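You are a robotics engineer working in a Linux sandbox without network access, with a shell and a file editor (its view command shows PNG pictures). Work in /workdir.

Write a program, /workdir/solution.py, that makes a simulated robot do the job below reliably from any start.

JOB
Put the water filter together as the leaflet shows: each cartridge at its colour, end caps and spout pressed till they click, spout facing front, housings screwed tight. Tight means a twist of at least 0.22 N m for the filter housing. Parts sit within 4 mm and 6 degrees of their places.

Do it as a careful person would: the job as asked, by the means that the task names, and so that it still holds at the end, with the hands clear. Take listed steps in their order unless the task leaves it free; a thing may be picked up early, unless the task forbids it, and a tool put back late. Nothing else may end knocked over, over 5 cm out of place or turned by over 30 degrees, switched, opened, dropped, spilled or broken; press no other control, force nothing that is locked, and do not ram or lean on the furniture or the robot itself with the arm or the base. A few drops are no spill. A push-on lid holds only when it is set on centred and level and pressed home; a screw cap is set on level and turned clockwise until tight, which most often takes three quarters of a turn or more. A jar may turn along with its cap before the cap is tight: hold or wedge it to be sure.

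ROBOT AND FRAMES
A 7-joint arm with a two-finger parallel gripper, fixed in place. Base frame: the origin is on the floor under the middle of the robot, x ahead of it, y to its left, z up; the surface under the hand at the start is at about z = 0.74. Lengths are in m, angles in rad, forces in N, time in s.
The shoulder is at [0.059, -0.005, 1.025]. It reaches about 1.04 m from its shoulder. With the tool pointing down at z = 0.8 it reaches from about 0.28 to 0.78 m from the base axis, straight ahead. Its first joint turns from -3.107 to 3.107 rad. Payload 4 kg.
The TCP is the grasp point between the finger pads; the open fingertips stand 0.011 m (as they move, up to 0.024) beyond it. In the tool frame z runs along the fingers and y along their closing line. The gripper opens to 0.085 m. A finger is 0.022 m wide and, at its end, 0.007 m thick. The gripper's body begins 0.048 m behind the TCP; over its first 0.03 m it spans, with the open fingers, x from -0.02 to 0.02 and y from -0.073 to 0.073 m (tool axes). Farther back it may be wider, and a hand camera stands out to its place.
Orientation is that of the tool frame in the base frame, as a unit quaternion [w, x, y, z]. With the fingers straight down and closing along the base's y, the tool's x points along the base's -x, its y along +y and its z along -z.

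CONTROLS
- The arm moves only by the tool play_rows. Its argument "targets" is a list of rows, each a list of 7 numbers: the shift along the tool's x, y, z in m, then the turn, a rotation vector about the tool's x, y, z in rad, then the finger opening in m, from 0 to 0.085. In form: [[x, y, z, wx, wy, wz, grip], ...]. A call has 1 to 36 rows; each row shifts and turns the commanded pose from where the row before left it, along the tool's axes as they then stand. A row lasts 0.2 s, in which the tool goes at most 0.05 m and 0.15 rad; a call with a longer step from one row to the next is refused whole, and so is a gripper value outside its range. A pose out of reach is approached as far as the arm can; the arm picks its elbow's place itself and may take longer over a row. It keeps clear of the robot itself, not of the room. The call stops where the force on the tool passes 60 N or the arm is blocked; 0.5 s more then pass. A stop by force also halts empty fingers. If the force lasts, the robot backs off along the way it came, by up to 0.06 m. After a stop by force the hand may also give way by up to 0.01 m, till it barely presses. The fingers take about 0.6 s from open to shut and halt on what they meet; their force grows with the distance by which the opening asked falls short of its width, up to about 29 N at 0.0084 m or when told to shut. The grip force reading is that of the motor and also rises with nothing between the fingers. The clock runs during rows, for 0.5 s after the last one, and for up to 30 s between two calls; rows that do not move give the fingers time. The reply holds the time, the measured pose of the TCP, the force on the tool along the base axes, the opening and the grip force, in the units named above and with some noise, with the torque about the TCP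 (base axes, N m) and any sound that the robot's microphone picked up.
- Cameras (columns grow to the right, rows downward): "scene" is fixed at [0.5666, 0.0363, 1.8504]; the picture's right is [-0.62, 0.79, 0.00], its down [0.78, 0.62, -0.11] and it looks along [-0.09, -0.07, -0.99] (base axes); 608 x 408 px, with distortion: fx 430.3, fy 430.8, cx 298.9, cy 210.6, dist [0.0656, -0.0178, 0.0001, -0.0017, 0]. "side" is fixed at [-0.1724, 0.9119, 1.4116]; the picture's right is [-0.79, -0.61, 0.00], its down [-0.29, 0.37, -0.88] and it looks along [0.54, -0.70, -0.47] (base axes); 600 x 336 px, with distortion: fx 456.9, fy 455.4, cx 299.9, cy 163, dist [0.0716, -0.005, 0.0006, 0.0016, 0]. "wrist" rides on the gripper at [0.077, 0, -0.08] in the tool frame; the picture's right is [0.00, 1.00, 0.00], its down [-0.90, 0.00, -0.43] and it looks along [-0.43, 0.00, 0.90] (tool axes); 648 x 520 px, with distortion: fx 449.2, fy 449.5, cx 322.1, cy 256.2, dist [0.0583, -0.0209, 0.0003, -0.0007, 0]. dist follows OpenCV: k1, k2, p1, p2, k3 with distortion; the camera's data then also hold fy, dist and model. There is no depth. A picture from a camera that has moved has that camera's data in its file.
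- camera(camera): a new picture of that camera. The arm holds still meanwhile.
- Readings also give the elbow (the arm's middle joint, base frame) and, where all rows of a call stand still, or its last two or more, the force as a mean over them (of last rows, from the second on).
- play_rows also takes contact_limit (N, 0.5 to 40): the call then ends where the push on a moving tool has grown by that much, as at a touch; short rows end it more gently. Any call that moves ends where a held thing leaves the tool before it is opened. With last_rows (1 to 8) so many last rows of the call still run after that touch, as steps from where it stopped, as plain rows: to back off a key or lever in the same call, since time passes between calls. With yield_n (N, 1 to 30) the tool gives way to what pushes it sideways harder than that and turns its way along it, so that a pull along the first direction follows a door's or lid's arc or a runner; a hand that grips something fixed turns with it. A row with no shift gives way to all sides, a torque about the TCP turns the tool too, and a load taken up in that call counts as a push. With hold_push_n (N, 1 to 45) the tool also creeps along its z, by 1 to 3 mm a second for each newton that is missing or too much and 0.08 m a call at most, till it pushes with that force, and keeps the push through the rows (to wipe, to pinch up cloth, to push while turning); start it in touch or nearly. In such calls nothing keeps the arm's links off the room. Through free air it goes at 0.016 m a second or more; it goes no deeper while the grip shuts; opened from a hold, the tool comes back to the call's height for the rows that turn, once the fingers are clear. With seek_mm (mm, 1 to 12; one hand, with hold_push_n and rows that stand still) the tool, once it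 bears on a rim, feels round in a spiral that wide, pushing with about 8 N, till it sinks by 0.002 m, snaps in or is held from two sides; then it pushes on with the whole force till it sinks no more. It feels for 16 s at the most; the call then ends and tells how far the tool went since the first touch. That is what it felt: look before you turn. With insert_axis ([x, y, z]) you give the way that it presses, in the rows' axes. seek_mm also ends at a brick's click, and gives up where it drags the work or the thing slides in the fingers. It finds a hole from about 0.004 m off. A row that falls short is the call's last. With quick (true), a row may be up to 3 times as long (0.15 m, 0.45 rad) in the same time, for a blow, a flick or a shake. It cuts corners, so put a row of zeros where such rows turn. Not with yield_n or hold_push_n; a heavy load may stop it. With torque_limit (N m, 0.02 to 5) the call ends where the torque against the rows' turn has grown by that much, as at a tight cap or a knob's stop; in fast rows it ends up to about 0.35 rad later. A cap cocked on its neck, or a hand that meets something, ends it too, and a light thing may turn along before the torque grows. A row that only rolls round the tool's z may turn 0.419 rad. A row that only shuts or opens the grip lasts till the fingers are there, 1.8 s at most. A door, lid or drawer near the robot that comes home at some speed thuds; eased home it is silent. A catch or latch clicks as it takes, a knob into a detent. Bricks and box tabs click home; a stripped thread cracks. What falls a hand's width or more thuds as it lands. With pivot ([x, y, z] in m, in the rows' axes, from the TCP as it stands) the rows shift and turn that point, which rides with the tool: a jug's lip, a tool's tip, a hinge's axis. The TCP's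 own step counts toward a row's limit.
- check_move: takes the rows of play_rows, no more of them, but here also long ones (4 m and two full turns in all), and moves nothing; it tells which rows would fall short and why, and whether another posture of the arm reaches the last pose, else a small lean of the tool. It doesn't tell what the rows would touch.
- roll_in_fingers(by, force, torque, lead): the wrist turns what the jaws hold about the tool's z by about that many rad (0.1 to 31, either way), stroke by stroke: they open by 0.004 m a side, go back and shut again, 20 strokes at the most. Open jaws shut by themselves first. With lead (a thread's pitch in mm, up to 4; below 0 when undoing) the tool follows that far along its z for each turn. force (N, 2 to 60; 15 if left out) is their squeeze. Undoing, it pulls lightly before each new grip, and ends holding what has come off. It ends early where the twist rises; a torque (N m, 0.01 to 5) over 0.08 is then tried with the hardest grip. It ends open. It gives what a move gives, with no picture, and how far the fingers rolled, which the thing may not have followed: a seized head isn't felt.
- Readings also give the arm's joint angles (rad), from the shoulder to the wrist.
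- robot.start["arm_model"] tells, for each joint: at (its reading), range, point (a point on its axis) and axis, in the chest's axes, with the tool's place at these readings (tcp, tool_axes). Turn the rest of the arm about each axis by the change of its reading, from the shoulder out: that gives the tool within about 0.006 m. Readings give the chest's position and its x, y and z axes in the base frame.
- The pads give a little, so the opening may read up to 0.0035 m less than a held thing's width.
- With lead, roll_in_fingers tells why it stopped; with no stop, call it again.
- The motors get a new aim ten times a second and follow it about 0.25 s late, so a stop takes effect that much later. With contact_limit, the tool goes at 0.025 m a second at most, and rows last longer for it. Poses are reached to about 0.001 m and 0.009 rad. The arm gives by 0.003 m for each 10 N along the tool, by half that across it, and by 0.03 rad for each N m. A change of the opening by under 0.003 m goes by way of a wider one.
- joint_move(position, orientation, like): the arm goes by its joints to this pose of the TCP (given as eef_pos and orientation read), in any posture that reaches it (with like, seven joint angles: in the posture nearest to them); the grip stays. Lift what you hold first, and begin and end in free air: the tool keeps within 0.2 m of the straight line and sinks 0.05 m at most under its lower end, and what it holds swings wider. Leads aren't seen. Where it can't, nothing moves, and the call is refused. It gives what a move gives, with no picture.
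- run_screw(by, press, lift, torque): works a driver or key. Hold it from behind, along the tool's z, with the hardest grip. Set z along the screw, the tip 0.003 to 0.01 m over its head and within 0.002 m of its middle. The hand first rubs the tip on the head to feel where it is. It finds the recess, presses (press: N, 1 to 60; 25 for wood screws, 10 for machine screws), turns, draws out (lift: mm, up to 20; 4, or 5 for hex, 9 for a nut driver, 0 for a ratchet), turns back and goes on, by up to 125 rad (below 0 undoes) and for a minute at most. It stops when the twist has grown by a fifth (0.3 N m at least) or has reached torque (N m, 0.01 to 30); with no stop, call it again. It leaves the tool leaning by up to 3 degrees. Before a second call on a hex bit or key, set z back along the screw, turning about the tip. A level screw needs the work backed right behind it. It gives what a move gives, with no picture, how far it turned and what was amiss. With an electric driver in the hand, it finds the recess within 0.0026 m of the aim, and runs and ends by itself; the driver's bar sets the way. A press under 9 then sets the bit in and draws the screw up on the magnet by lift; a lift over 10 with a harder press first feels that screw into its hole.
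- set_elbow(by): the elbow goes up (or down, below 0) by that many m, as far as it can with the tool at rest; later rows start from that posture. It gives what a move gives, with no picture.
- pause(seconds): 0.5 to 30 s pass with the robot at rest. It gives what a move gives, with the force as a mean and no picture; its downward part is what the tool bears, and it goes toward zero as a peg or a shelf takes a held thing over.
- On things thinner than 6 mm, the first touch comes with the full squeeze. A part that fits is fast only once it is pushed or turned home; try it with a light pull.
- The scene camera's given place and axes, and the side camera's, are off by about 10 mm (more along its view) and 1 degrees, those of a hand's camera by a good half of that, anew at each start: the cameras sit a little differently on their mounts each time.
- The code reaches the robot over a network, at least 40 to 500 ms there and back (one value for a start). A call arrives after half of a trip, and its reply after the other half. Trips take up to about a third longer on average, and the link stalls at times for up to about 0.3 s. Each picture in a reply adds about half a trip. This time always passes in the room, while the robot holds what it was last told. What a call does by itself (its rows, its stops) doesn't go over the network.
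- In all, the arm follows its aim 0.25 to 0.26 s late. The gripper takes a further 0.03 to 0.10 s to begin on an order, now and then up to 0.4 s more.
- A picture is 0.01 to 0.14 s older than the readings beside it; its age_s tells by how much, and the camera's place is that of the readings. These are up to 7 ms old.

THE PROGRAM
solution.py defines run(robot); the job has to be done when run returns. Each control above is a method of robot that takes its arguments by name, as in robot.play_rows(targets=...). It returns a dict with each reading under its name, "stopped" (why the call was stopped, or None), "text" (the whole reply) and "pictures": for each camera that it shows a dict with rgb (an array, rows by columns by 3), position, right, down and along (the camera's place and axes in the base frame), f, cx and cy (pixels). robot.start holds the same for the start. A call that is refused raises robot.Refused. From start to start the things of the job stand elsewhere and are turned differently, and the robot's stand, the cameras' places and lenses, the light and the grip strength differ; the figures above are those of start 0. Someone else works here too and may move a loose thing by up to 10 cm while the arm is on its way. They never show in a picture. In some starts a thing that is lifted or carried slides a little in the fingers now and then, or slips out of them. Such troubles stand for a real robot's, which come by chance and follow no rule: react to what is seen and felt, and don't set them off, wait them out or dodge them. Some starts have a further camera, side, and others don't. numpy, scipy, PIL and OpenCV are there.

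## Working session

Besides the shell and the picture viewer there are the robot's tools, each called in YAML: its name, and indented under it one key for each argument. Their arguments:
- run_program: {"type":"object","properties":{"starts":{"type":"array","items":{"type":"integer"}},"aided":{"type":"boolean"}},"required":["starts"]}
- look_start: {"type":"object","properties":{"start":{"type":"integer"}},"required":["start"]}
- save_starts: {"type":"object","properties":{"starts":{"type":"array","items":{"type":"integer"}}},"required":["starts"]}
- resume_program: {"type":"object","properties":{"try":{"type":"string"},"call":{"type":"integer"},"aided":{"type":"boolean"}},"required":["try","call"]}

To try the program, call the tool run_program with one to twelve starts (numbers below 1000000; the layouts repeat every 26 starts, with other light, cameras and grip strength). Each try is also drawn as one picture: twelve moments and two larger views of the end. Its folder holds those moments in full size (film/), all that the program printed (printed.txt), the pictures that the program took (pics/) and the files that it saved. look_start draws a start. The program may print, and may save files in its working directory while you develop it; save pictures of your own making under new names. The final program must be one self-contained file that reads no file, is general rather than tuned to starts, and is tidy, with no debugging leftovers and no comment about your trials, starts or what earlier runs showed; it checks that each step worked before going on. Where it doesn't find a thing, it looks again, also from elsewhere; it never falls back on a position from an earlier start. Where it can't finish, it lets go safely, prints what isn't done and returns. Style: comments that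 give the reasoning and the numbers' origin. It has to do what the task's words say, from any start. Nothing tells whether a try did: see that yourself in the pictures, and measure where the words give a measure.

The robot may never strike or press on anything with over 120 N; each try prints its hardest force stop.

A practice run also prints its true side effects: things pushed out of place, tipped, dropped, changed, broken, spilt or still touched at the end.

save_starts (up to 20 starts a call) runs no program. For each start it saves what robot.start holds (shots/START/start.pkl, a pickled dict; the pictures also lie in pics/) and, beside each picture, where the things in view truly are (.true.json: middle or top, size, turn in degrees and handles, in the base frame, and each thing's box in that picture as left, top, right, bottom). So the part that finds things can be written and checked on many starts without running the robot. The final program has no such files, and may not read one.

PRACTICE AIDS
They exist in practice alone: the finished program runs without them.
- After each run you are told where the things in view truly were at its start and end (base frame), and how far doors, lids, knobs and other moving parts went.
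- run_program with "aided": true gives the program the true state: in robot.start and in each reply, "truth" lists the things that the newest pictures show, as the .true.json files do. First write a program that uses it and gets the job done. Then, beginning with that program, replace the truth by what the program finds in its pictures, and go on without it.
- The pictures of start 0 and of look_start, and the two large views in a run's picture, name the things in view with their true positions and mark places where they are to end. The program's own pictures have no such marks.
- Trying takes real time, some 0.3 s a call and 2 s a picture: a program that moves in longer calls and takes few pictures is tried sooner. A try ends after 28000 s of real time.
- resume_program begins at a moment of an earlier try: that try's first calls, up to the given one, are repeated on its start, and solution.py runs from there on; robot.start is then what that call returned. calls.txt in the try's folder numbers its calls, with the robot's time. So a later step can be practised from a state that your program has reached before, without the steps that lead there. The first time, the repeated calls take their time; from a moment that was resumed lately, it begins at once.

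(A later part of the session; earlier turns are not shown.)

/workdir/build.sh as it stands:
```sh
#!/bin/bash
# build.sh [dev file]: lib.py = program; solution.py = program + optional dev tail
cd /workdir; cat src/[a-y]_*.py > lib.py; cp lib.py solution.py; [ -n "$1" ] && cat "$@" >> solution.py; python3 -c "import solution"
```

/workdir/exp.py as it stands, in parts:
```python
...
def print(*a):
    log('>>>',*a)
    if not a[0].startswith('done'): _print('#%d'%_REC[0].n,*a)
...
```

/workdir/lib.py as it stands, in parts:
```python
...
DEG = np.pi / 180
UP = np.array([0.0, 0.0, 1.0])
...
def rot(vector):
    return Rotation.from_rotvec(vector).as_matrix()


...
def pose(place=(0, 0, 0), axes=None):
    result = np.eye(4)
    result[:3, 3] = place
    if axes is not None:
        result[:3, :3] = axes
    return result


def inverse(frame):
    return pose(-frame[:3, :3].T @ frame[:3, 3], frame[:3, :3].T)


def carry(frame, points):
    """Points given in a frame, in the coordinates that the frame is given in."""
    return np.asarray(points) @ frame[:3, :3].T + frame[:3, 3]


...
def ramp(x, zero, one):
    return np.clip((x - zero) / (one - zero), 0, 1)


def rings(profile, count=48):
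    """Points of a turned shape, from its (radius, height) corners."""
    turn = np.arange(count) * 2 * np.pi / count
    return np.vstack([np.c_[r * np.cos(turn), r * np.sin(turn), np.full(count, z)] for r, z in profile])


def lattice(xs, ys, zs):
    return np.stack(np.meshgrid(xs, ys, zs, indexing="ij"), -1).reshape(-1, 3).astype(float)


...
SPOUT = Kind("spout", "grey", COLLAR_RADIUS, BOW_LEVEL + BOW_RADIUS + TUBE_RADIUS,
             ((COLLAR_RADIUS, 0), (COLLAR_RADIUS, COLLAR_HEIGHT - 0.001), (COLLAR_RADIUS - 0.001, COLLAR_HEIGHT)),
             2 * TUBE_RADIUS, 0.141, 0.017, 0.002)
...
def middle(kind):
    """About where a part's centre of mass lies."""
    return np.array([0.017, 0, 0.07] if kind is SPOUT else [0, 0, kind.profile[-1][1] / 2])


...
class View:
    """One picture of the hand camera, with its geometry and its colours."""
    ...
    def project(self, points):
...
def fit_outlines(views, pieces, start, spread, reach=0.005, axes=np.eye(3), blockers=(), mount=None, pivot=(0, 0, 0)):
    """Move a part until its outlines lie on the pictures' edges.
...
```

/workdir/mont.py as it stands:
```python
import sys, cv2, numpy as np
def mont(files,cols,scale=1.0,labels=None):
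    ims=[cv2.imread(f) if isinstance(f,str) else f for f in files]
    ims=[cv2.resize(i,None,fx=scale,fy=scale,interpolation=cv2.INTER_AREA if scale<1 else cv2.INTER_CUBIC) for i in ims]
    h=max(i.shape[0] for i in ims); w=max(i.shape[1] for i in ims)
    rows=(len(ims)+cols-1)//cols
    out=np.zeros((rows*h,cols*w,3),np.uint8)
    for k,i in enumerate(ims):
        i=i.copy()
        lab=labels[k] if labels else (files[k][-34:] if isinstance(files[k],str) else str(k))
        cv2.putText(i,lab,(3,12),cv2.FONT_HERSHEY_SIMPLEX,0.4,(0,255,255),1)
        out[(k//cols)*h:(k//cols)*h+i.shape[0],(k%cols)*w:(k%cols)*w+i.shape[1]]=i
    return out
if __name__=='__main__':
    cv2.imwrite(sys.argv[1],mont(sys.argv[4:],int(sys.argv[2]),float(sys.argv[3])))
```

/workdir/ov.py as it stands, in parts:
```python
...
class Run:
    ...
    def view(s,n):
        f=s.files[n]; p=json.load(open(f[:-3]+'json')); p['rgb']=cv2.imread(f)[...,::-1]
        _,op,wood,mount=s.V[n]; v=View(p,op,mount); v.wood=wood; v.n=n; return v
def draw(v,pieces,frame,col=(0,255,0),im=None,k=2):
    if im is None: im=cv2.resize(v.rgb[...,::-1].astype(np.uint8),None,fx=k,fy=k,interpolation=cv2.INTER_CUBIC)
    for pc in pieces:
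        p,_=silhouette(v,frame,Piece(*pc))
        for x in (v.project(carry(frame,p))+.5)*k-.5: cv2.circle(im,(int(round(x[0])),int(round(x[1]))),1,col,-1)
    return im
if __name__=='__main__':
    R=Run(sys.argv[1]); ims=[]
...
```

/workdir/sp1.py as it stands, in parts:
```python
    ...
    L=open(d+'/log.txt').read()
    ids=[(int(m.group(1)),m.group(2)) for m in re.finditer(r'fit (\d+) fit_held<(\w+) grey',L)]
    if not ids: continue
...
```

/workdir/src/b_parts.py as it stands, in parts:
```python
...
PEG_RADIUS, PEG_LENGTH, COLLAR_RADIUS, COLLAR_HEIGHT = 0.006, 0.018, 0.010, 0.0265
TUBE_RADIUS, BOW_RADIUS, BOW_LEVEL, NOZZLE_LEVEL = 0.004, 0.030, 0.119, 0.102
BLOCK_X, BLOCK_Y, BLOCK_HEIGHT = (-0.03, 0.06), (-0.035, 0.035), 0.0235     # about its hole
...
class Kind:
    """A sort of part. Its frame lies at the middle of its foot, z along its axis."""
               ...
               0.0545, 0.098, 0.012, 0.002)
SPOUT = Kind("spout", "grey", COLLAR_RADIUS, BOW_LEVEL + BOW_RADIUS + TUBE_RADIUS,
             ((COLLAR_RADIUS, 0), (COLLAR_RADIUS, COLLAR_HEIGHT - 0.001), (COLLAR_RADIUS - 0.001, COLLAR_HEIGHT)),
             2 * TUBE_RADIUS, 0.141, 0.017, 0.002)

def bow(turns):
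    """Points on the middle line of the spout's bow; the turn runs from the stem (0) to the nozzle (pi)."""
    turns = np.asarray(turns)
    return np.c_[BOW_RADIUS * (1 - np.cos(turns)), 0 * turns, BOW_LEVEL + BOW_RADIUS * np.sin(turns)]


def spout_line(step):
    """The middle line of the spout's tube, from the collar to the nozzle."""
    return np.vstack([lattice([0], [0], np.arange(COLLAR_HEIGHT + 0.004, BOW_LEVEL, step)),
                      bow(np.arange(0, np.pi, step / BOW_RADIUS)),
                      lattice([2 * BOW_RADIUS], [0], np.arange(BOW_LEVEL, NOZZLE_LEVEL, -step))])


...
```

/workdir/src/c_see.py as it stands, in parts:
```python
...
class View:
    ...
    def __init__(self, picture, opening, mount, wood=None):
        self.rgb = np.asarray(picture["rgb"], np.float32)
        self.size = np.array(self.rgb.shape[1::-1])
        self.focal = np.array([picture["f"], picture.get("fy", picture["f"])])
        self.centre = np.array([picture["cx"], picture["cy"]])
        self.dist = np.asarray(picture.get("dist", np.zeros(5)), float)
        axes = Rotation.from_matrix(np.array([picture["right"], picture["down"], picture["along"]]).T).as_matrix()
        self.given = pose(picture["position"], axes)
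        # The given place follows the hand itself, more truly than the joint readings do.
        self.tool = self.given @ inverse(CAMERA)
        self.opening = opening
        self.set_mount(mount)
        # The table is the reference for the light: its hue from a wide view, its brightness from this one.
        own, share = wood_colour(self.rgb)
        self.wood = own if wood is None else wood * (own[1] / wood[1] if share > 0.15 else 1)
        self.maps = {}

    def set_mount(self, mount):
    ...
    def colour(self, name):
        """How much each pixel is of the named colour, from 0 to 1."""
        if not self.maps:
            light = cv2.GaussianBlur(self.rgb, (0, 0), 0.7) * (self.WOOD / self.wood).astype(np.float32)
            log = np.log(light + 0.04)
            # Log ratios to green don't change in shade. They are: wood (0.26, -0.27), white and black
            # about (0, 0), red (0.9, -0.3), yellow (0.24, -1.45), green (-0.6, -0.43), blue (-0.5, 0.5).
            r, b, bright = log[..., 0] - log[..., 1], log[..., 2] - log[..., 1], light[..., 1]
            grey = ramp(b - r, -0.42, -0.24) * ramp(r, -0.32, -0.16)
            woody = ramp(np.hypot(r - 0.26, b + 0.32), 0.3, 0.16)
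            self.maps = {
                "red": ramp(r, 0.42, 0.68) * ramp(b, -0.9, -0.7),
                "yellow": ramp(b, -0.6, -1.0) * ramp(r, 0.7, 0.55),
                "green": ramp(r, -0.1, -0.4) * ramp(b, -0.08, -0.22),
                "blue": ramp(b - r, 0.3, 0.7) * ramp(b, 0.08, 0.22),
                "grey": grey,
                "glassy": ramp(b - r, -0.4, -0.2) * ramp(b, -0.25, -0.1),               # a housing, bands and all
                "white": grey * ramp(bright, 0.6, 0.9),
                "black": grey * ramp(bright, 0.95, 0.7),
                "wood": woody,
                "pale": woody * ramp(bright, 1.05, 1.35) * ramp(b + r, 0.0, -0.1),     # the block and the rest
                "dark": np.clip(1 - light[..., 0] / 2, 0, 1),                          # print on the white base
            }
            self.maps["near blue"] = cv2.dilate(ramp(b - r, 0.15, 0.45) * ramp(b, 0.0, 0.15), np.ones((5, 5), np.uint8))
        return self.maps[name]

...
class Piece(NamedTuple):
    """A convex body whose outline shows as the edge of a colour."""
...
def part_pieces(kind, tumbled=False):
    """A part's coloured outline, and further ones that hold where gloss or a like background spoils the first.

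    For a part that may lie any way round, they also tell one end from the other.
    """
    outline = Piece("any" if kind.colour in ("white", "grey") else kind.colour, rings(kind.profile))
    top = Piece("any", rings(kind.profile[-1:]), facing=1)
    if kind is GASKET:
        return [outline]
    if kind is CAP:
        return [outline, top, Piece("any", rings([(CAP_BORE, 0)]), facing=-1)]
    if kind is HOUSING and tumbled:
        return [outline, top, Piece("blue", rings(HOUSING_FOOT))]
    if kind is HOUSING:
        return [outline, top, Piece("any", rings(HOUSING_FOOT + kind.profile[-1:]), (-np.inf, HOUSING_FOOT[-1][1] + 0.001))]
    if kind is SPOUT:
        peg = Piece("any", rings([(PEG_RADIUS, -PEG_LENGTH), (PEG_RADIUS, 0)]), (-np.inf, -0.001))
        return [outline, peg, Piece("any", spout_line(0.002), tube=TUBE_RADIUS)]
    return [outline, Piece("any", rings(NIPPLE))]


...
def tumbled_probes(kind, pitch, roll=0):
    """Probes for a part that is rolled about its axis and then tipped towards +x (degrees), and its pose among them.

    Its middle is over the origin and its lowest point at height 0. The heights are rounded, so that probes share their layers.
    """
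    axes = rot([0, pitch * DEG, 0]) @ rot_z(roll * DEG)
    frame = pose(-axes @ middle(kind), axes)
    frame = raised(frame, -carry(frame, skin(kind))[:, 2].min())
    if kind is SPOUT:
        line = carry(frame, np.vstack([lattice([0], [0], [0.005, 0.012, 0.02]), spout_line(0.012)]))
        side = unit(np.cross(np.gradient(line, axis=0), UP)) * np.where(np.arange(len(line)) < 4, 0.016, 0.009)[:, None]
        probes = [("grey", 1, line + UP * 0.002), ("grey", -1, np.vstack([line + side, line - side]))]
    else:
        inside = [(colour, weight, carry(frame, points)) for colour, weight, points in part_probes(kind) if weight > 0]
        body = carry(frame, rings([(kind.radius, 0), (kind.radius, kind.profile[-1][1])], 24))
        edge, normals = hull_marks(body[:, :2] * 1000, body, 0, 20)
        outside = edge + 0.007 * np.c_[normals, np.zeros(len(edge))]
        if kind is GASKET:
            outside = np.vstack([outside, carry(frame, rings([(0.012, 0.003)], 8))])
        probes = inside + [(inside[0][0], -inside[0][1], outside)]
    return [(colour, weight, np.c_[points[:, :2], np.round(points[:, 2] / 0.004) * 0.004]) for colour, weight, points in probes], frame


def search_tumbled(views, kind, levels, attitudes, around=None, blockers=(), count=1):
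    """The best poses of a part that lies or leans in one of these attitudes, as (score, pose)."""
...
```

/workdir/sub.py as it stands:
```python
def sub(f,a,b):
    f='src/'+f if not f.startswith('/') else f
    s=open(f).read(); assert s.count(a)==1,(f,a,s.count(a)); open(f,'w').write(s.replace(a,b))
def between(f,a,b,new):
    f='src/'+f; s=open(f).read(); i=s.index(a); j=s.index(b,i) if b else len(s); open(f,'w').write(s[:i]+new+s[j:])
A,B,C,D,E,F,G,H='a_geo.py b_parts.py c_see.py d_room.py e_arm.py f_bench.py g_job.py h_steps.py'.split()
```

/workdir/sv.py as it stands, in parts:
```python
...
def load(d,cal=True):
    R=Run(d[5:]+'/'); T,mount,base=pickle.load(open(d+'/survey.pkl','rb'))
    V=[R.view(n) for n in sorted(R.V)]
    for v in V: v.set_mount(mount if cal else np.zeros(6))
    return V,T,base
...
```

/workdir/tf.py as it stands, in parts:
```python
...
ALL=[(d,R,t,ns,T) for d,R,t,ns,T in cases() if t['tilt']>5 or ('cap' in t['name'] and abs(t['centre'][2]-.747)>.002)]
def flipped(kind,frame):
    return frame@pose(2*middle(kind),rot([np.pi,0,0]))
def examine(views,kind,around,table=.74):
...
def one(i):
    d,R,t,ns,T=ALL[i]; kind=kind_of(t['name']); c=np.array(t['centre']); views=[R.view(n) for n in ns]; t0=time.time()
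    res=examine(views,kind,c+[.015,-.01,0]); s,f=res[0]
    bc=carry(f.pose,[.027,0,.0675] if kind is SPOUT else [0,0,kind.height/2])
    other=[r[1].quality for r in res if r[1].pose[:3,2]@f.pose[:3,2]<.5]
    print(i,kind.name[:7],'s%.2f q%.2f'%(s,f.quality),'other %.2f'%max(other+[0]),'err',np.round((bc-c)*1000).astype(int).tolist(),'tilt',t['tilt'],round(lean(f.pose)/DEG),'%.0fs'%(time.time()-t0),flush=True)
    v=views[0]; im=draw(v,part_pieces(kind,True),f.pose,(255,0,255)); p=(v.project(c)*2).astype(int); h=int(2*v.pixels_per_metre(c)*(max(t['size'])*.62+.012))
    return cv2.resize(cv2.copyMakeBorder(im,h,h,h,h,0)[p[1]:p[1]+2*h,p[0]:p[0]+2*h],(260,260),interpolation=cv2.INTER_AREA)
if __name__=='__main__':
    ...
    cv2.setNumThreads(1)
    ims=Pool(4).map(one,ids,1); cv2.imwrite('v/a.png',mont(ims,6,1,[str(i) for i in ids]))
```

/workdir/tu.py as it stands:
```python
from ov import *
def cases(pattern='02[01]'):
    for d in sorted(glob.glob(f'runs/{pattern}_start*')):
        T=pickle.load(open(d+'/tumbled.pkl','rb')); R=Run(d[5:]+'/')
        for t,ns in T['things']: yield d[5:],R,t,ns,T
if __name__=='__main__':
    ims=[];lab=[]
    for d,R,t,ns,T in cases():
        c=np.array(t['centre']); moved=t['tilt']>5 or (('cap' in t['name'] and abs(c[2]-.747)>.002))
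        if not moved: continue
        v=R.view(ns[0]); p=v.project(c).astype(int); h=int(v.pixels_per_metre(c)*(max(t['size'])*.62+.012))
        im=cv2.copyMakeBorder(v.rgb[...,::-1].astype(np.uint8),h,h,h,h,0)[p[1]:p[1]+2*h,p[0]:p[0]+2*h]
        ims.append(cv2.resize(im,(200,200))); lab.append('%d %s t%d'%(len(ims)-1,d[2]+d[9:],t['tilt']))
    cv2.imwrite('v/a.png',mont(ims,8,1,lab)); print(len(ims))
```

View /workdir/v/a.png

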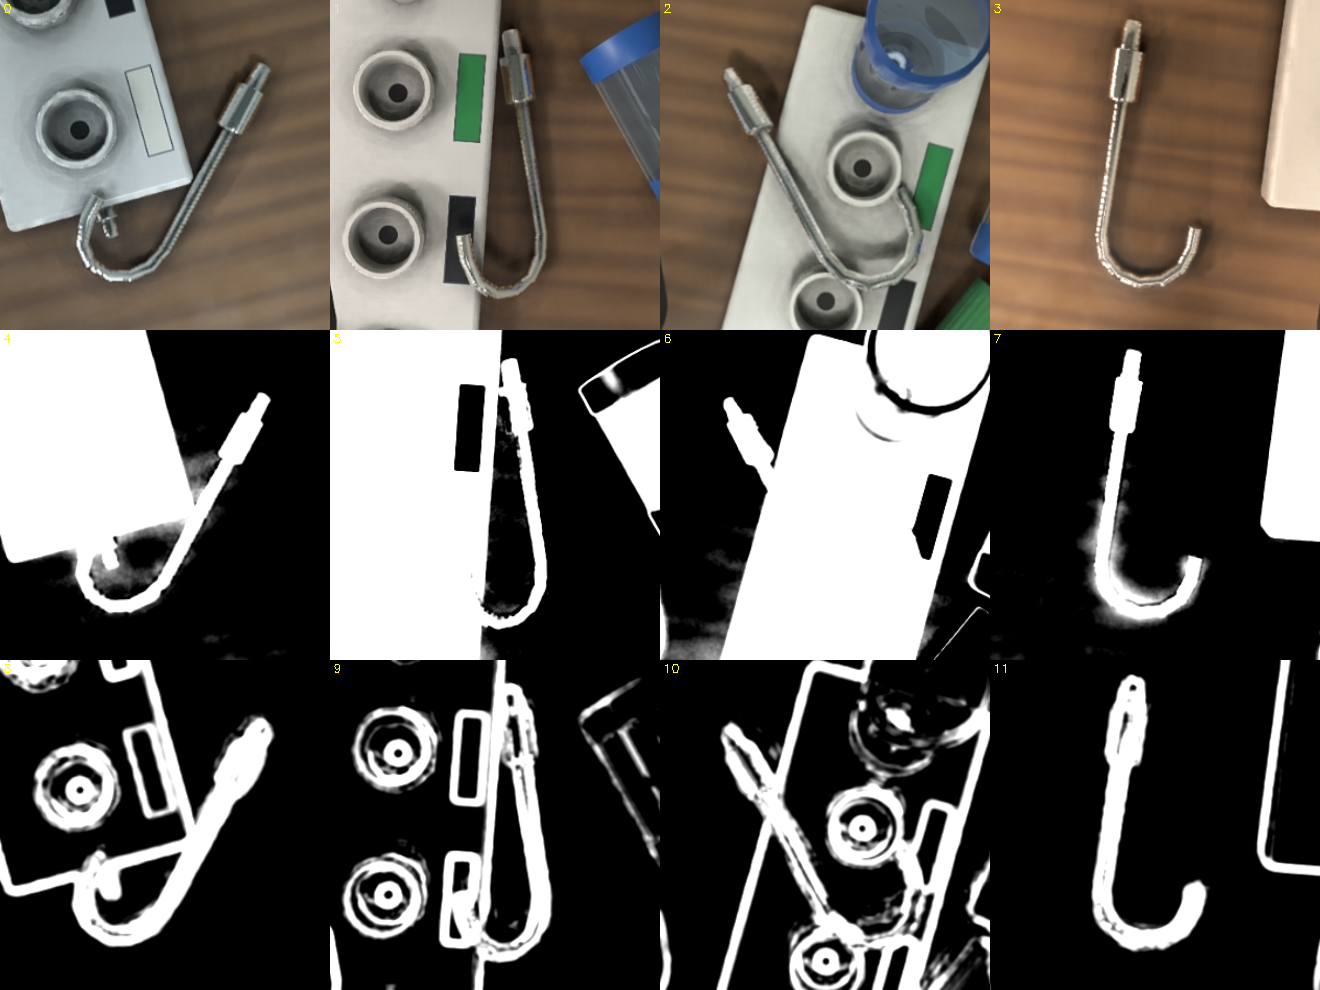

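```bash
cd /workdir; python3 - <<'E'
from sub import *
sub(C,'''            self.maps = {
''','''            shade = np.log(self.rgb.mean(2) + 15)
            streaks = cv2.GaussianBlur(abs(cv2.GaussianBlur(shade, (0, 0), 0.7) - cv2.GaussianBlur(shade, (0, 0), 2.5)), (0, 0), 1.5)
            self.maps = {
''')
sub(C,'''                "glassy":''','''                "chrome": grey * ramp(streaks, 0.015, 0.06),
                "glassy":''')
sub(C,'''        peg = Piece("any", rings([(PEG_RADIUS, -PEG_LENGTH), (PEG_RADIUS, 0)]), (-np.inf, -0.001))
        return [outline, peg, Piece("any", spout_line(0.002), tube=TUBE_RADIUS)]''','''        peg = Piece("chrome", rings([(PEG_RADIUS, -PEG_LENGTH), (PEG_RADIUS, 0)]), (-np.inf, -0.001))
        return [outline, peg, Piece("chrome", spout_line(0.002), tube=TUBE_RADIUS)]''')
sub(C,'''"any" if kind.colour in ("white", "grey") else''','''"any" if kind.colour == "white" else''')
sub(C,'''[("grey", 1, line + UP * 0.002), ("grey", -1, np''','''[("chrome", 1, line), ("chrome", -1, np''')
sub(B,'Kind("spout", "grey"','Kind("spout", "chrome"')
E
./build.sh; sed -i 's/(260,260)/(SZ,SZ)/; s/^def flipped/SZ=260 if len(sys.argv)==1 else 500\ndef flipped/; s/mont(ims,6,1/mont(ims,6 if SZ==260 else 2,1/; s/Pool(4)/Pool(2)/; s/v=views\[0\]; im/v=views[1]; im/' tf.py; OMP_NUM_THREADS=1 python3 tf.py 4 10 14 18
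```

```text
10 spout s0.60 q0.42 other 0.22 err [0, 2, -5] tilt 93 92 5s
4 spout s0.61 q0.41 other 0.00 err [2, -2, -1] tilt 93 91 6s
14 spout s0.47 q0.35 other 0.00 err [1, 1, -2] tilt 78 76 5s
18 spout s0.59 q0.45 other 0.21 err [1, 1, 1] tilt 92 93 5s
```

View /workdir/v/a.png

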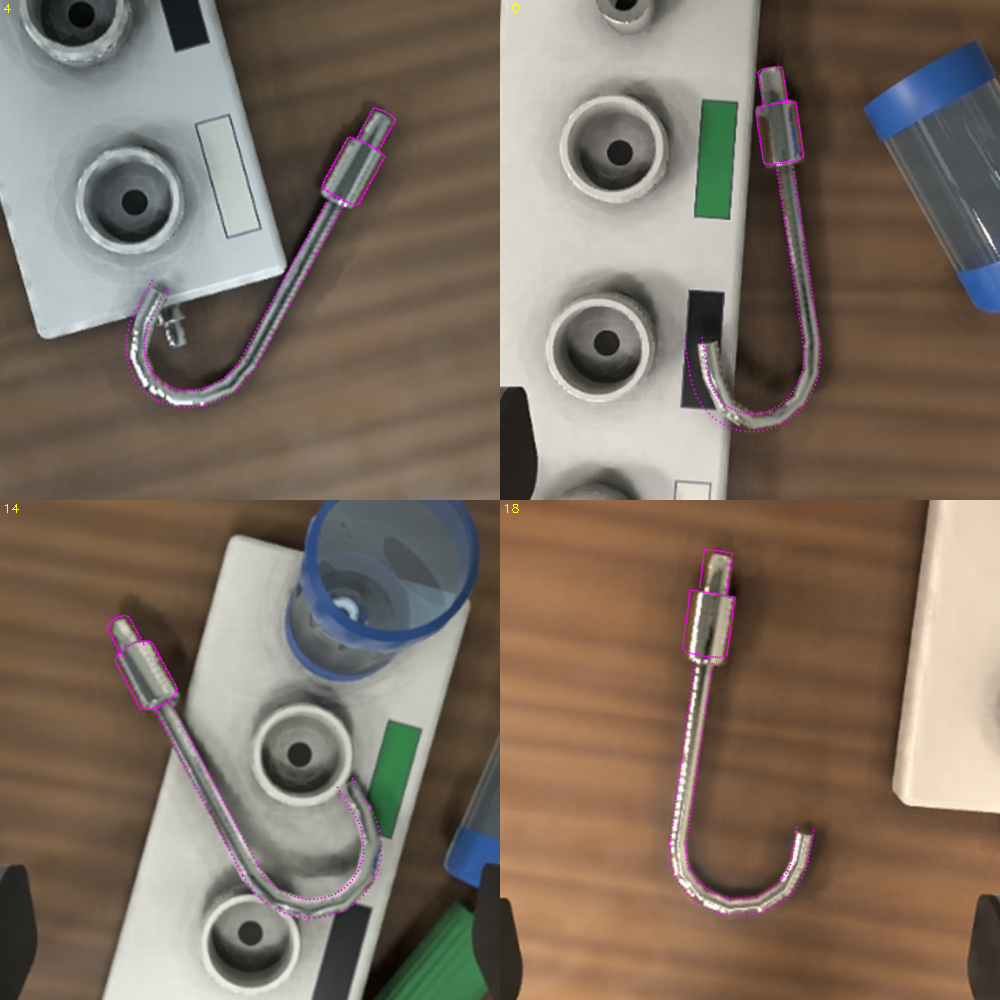

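```bash
cd /workdir; cat > tf3.py <<'E'
from tf import *
import lib
print(ALL[18][2]['size'])
data=[]
for i in (4,18):
    d,R,t,ns,T=ALL[i]; views=[R.view(n) for n in ns]; data.append((views,examine(views,SPOUT,np.array(t['centre']))[0][1].pose))
def pieces(tr=.004,lvl=.119,poly=0,cr=.01,ch=.0265,pr=.006,pl=.018,R=.03,col='chrome'):
    a=np.arange(0,np.pi,.002/R); line=np.c_[R*(1-np.cos(a)),0*a,lvl+R*np.sin(a)]
    if poly:
        n=np.linspace(0,np.pi,poly+1); line=np.c_[np.interp(a,n,R*(1-np.cos(n))),0*a,lvl+np.interp(a,n,R*np.sin(n))]
    line=np.vstack([lattice([0],[0],np.arange(ch+.004,lvl,.002)),line,lattice([2*R],[0],np.arange(lvl,.104,-.002))])
    return [Piece(col,rings([(cr,0),(cr,ch-.001),(cr-.001,ch)])),Piece(col,rings([(pr,-pl),(pr,0)]),(-9,-.001)),Piece(col,line,tube=tr)]
def q(**k): return [fit_outlines(v,pieces(**k),f,[.003]*3+[.1]*3,.003,f[:3,:3],pivot=middle(SPOUT)).quality for v,f in data]
best={}
for rnd in range(2):
  for key,vals in dict(tr=[.004,.0045,.005],lvl=[.116,.117,.118,.119,.12],poly=[0,6,7,8],cr=[.0095,.01,.0105],ch=[.025,.026,.0265,.028],pr=[.005,.0055,.006],pl=[.017,.018,.019],R=[.029,.03,.031],col=['chrome','grey']).items():
    r=[np.mean(q(**{**best,key:v})) for v in vals]; best[key]=vals[int(np.argmax(r))]
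    if rnd: print(key,vals,np.round(r,2))
E
python3 tf3.py
```

```text
[0.02, 0.076, 0.171]
tr [0.004, 0.0045, 0.005] [0.39 0.31 0.45]
lvl [0.116, 0.117, 0.118, 0.119, 0.12] [0.46 0.45 0.45 0.43 0.44]
poly [0, 6, 7, 8] [0.46 0.45 0.45 0.46]
cr [0.0095, 0.01, 0.0105] [0.46 0.46 0.43]
ch [0.025, 0.026, 0.0265, 0.028] [0.42 0.4  0.43 0.46]
pr [0.005, 0.0055, 0.006] [0.32 0.46 0.46]
pl [0.017, 0.018, 0.019] [0.47 0.46 0.44]
R [0.029, 0.03, 0.031] [0.47 0.45 0.44]
col ['chrome', 'grey'] [0.47 0.46]
```

```bash
cd /workdir; grep -h "hold_still<set_fingers<grasp" runs/019_start{6,8}/log.txt | grep -o "w=[0-9.]*/[23][0-9]" | sort | uniq -c | sort -k2 | tr '\n' ' '; python3 -c "
import json,glob
for t in json.load(open(glob.glob('shots/0/pics/*scene.true.json')[0])):
    print(t['name'],t['size'],end='; ')
" 2>&1 | cut -c1-1500
```

```text
      1 w=25.8/35       1 w=26.0/23       1 w=26.7/23       1 w=27.7/34       1 w=27.8/35       1 w=27.9/23       1 w=35.2/23       1 w=35.5/22       1 w=35.5/35       1 w=35.8/35       1 w=36.0/36       1 w=36.2/22       1 w=55.2/35       1 w=55.3/22       1 w=55.3/34       1 w=55.4/23       1 w=55.5/23       1 w=56.1/35       2 w=57.3/35       1 w=57.6/23       1 w=58.0/23       1 w=58.0/34       1 w=58.0/35       1 w=58.1/23       1 w=8.8/35       1 w=9.0/23 Traceback (most recent call last):
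  File "<string>", line 4, in <module>
    print(t['name'],t['size'],end='; ')
          ~^^^^^^^^
TypeError: string indices must be integers, not 'str'
```

```bash
cd /workdir; python3 - <<'E'
from sub import *
sub(B,'0.004, 0.030, 0.119, 0.102','0.005, 0.030, 0.118, 0.102')
sub(B,'2 * TUBE_RADIUS, 0.141','0.009, 0.141')
E
./build.sh
for s in 018_start10 019_start15 019_start6 019_start8; do echo $s; awk '/done: housing at the green/{f=1} f' runs/$s/log.txt | grep "fit .*fit_held\|^#.* camera\|>>>" | sed 's/at=\[[^]]*\]//; s/, /,/g; s/fit_held<//' | cut -c1-95 | head -9; done
```

```text
018_start10
>>> done: housing at the green label
#362 camera look<look<look_before_reaching
#366 camera look<look<look_before_reaching
#371 camera look<look<grasp
   fit 131 grasp grey q=0.48 seen=1.00  d=[-0.5,0.1,0.1] r=[-0.05,-0.19,-0.0] 
#378 camera look<look<line_up
   fit 132 check_hold grey q=0.27 seen=1.00  d=[1.3,-0.5,-0.3] r=[0.19,0.49,0.0] 
#383 camera look<look<lower
   fit 134 check_hold grey q=0.32 seen=1.00  d=[0.1,-0.6,-0.0] r=[0.23,0.05,0.0] 
019_start15
>>> done: housing at the green label
#382 camera look<look<look_before_reaching
#386 camera look<look<look_before_reaching
#391 camera look<look<grasp
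   fit 170 grasp grey q=0.70 seen=1.00  d=[-10.5,0.1,34.7] r=[-0.0,5.68,-0.0] 
#398 camera look<look<line_up
   fit 171 check_hold grey q=0.68 seen=1.00  d=[-13.3,-0.3,34.4] r=[-0.0,-5.59,0.0] 
#402 camera look<look<lower
   fit 173 check_hold grey q=0.67 seen=1.00  d=[-14.6,-0.5,39.2] r=[0.0,-11.64,-0.0] 
019_start6
>>> done: housing at the green label
#351 camera look<look<look_before_reaching
#355 camera look<look<look_before_reaching
#360 camera look<look<grasp
   fit 142 grasp grey q=0.50 seen=1.00  d=[6.0,1.1,-18.7] r=[0.0,0.82,0.0] 
#367 camera look<look<line_up
   fit 143 check_hold grey q=0.55 seen=1.00  d=[-2.4,-0.9,10.3] r=[0.0,7.32,0.0] 
>>> done: spout
>>> the filter is assembled
019_start8
>>> done: housing at the green label
#348 camera look<look<look_before_reaching
#352 camera look<look<look_before_reaching
#357 camera look<look<grasp
   fit 138 grasp grey q=0.73 seen=1.00  d=[-20.5,0.5,41.7] r=[0.0,10.17,-0.0] 
#363 camera look<look<line_up
   fit 139 check_hold grey q=0.70 seen=1.00  d=[-8.6,-0.3,17.5] r=[-0.0,6.53,0.0] 
>>> done: spout
>>> the filter is assembled
```

```bash
cd /workdir; cat > sp3.py <<'E'
from ov import *
import re
def spout_views(run):
    R=Run(run+'/'); L=open(R.d+'/log.txt').read(); 
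    if 'done: housing at the green' not in L: return R,[]
    L=L[L.index('done: housing at the green'):]; out=[]
    for m in re.finditer(r'fit (\d+) fit_held<(\w+)',L):
        f=R.fits[int(m[1])]
        if not out or out[-1][1]!=f['views'][0]: out.append((m[2],f['views'][0],f['start']))
    return R,out
if __name__=='__main__':
    ims=[];lab=[]
    for run,ks in (('018_start10',(0,1)),('019_start15',(0,1)),('019_start6',(0,1)),('019_start8',(0,1)),('019_start13',(0,1)),('019_start16',(0,1))):
        R,vs=spout_views(run)
        for k in ks:
            who,n,st=vs[k]; v=R.view(n); im=draw(v,part_pieces(SPOUT),st,(255,0,255))
            ims.append(cv2.resize(im[200:1040,440:860],(260,520),interpolation=cv2.INTER_AREA)); lab.append(run[2]+run[9:]+who[:5])
    cv2.imwrite('v/a.png',mont(ims,6,1,lab))
E
python3 sp3.py
```

```text
(no output)
```

View /workdir/v/a.png

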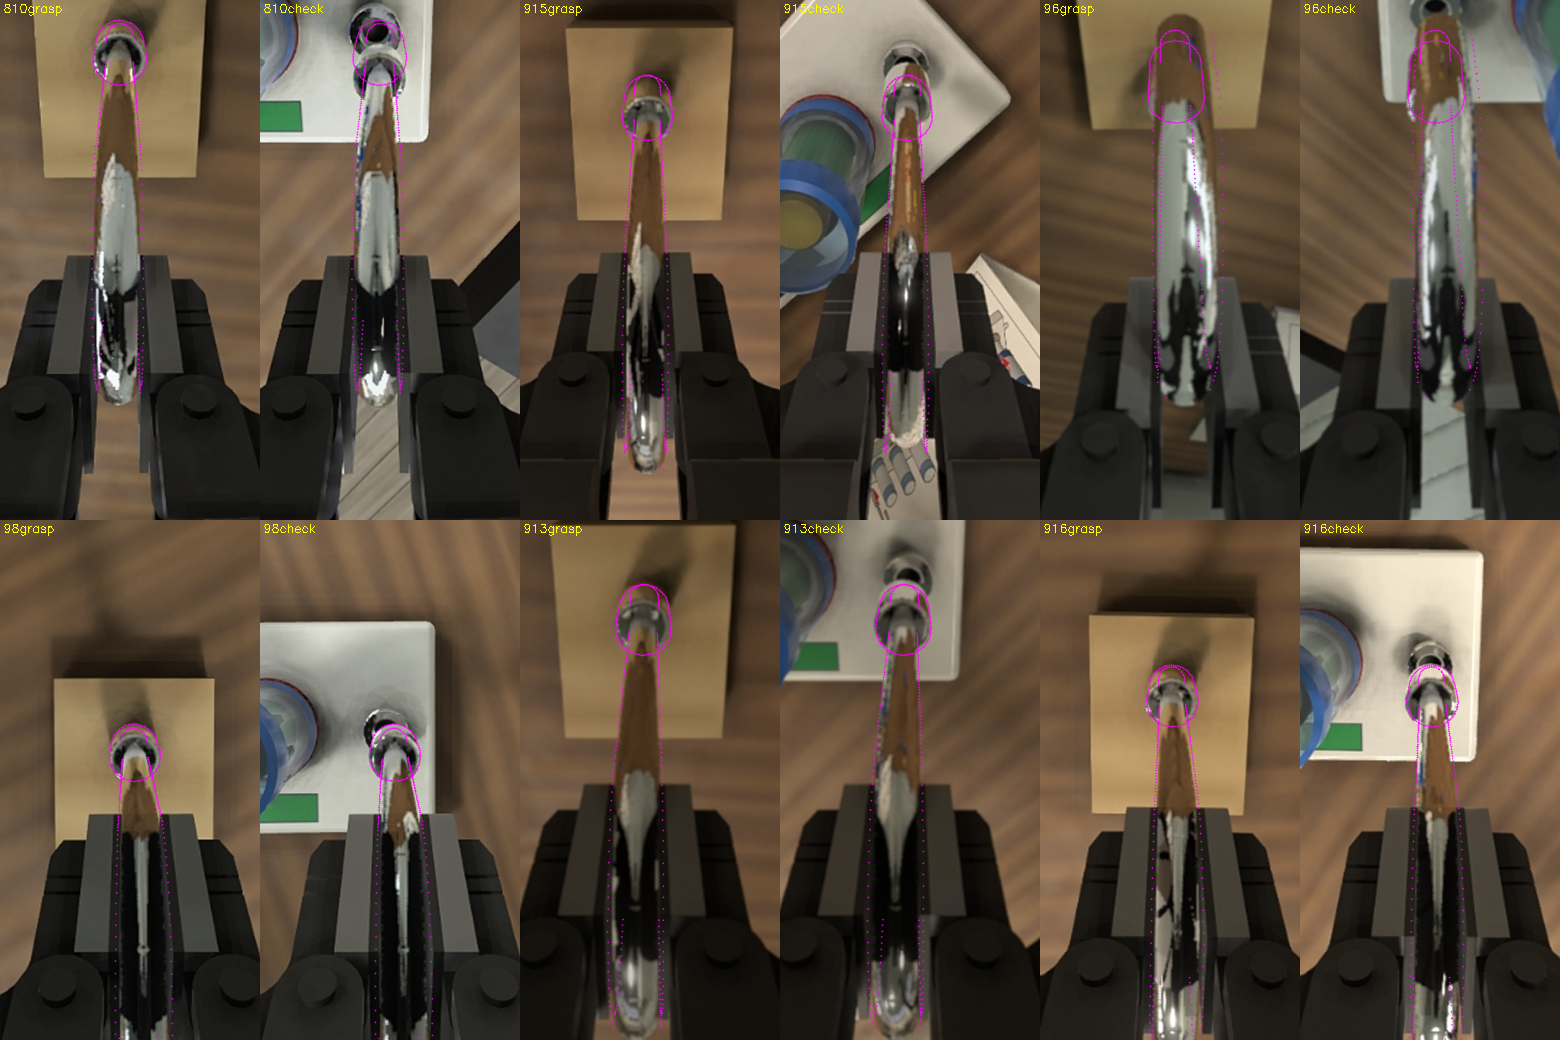

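```bash
cd /workdir
cat > sp4.py <<'E'
from sp3 import *
for d in sorted(glob.glob('runs/01[89]_start*')):
    R,vs=spout_views(d[5:])
    for who,n,st in [e for e in vs if e[0]=='grasp']:
        v=R.view(n); cam=carry(inverse(st),v.place); piv=np.array([.03 if '018' in d else .01,0,.141]); o=[]
        for col,r in (('grey',.0098),):
            P=[Piece(col,rings([(r,COLLAR_HEIGHT)]))]
            fs=[fit_outlines([v],P,st@pose(piv,rot([0,a*DEG,0]))@pose(-piv),[0,.0005,0,0,.03,0],.002,st[:3,:3],pivot=piv) for a in np.arange(-9,10,1.5)]
            e=[(round(f.quality,2),round(carry(inverse(st)@f.pose,[0,0,.0265])[0]*1000,1)) for f in fs]; b=max(e)
            o.append((b,max([x for x in e if abs(x[1]-b[1])>1.5]+[(0,0)]),round(fs[6].seen,2)))
        print(d[7:].replace('_start','-'),'cam',np.round(cam[[0,2]]*1000).astype(int).tolist(),str(o).replace('np.float64','').replace('((','(').replace('),',','))
E
python3 sp4.py; cat > tf4.py <<'E'
from tf import *
for d,R,t,ns,T in cases('021'):
    if 'spout' in t['name']:
        views=[R.view(n) for n in ns]; c=np.array(t['centre']); res=examine(views,SPOUT,c)
        up=search_tumbled(views,SPOUT,[.74+.0235-.018],[(1,0)],c)[0]
        f=fit_outlines(views,part_pieces(SPOUT)[::2],up[1],[.003,.003,0,0,0,.1],.004)
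        print(d,t['tilt'],'lying best s%.2f q%.2f'%(res[0][0],res[0][1].quality),'upright s%.2f q%.2f'%(up[0],f.quality),np.round((carry(f.pose,[.028,0,.0675])-c)*1000))
E
python3 tf4.py
```

```text
8-10 cam [-45, 236] [((0.47, (1.2), (0.12, (-10.1), (1.0))]
8-12 cam [-37, 246] [((0.51, (1.5), (0.29, (-1.7), (1.0))]
8-18 cam [-4, 249] [((0.61, (0.5), (0.2, (17.0), (1.0))]
8-2 cam [-11, 261] [((0.47, (0.2), (0.27, (20.7), (1.0))]
8-3 cam [136, 202] [((0.36, (-1.1), (0.19, (-4.9), (1.0))]
8-5 cam [143, 176] [((0.83, (-1.6), (0.12, (4.9), (1.0))]
8-5 cam [141, 175] [((0.85, (-1.2), (0.1, (5.2), (1.0))]
8-7 cam [-6, 265] [((0.46, (0.9), (0.26, (17.8), (1.0))]
8-9 cam [7, 271] [((0.33, (-0.4), (0.28, (9.1), (1.0))]
8-9 cam [-64, 228] [(0.0, (18.3), (0.0, (15.2), (1.0))]
9-10 cam [-64, 227] [((0.49, (1.3), (0.11, (-8.2), (1.0))]
9-13 cam [-60, 220] [((0.52, (-0.6), (0.18, (-4.8), (1.0))]
9-14 cam [-54, 250] [((0.52, (0.7), (0.11, (-9.2), (1.0))]
9-15 cam [-69, 239] [((0.46, (1.3), (0.21, (3.4), (1.0))]
9-16 cam [-53, 237] [((0.43, (0.6), (0.12, (-9.5), (1.0))]
9-17 cam [-9, 256] [((0.51, (0.6), (0.25, (18.6), (0.48))]
9-5 cam [123, 167] [((0.71, (-1.3), (0.15, (5.3), (1.0))]
9-6 cam [104, 198] [((0.23, (-8.1), (0.2, (-2.0), (1.0))]
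9-8 cam [-36, 242] [((0.38, (1.5), (0.12, (-9.4), (1.0))]
```

```bash
cd /workdir
python3 - <<'E'
import cv2,json,glob,numpy as np
from lib import *
from mont import mont
ims=[]
for s in (0,5,11,15,19,23):
    f=glob.glob(f'shots/{s}/pics/*scene.png')[0]; p=json.load(open(f[:-3]+'json')); p['rgb']=cv2.imread(f)[...,::-1]; v=View(p,.08,np.zeros(6))
    xs=np.arange(1.4,-.1,-.005); ys=np.arange(1,-1,-.005); g=lattice(xs,ys,[.74]).reshape(len(xs),len(ys),3)
    px=v.project(g).astype(np.float32); im=cv2.remap(cv2.imread(f),px[...,0],px[...,1],1)
    for r in(.4,.8,1.0): cv2.circle(im,(200,int((1.4-.06)/.005)),int(r/.005),(0,255,0),1)
    ims.append(im)
cv2.imwrite('v/a.png',mont(ims,3,1))
E
```

```text
(no output)
```

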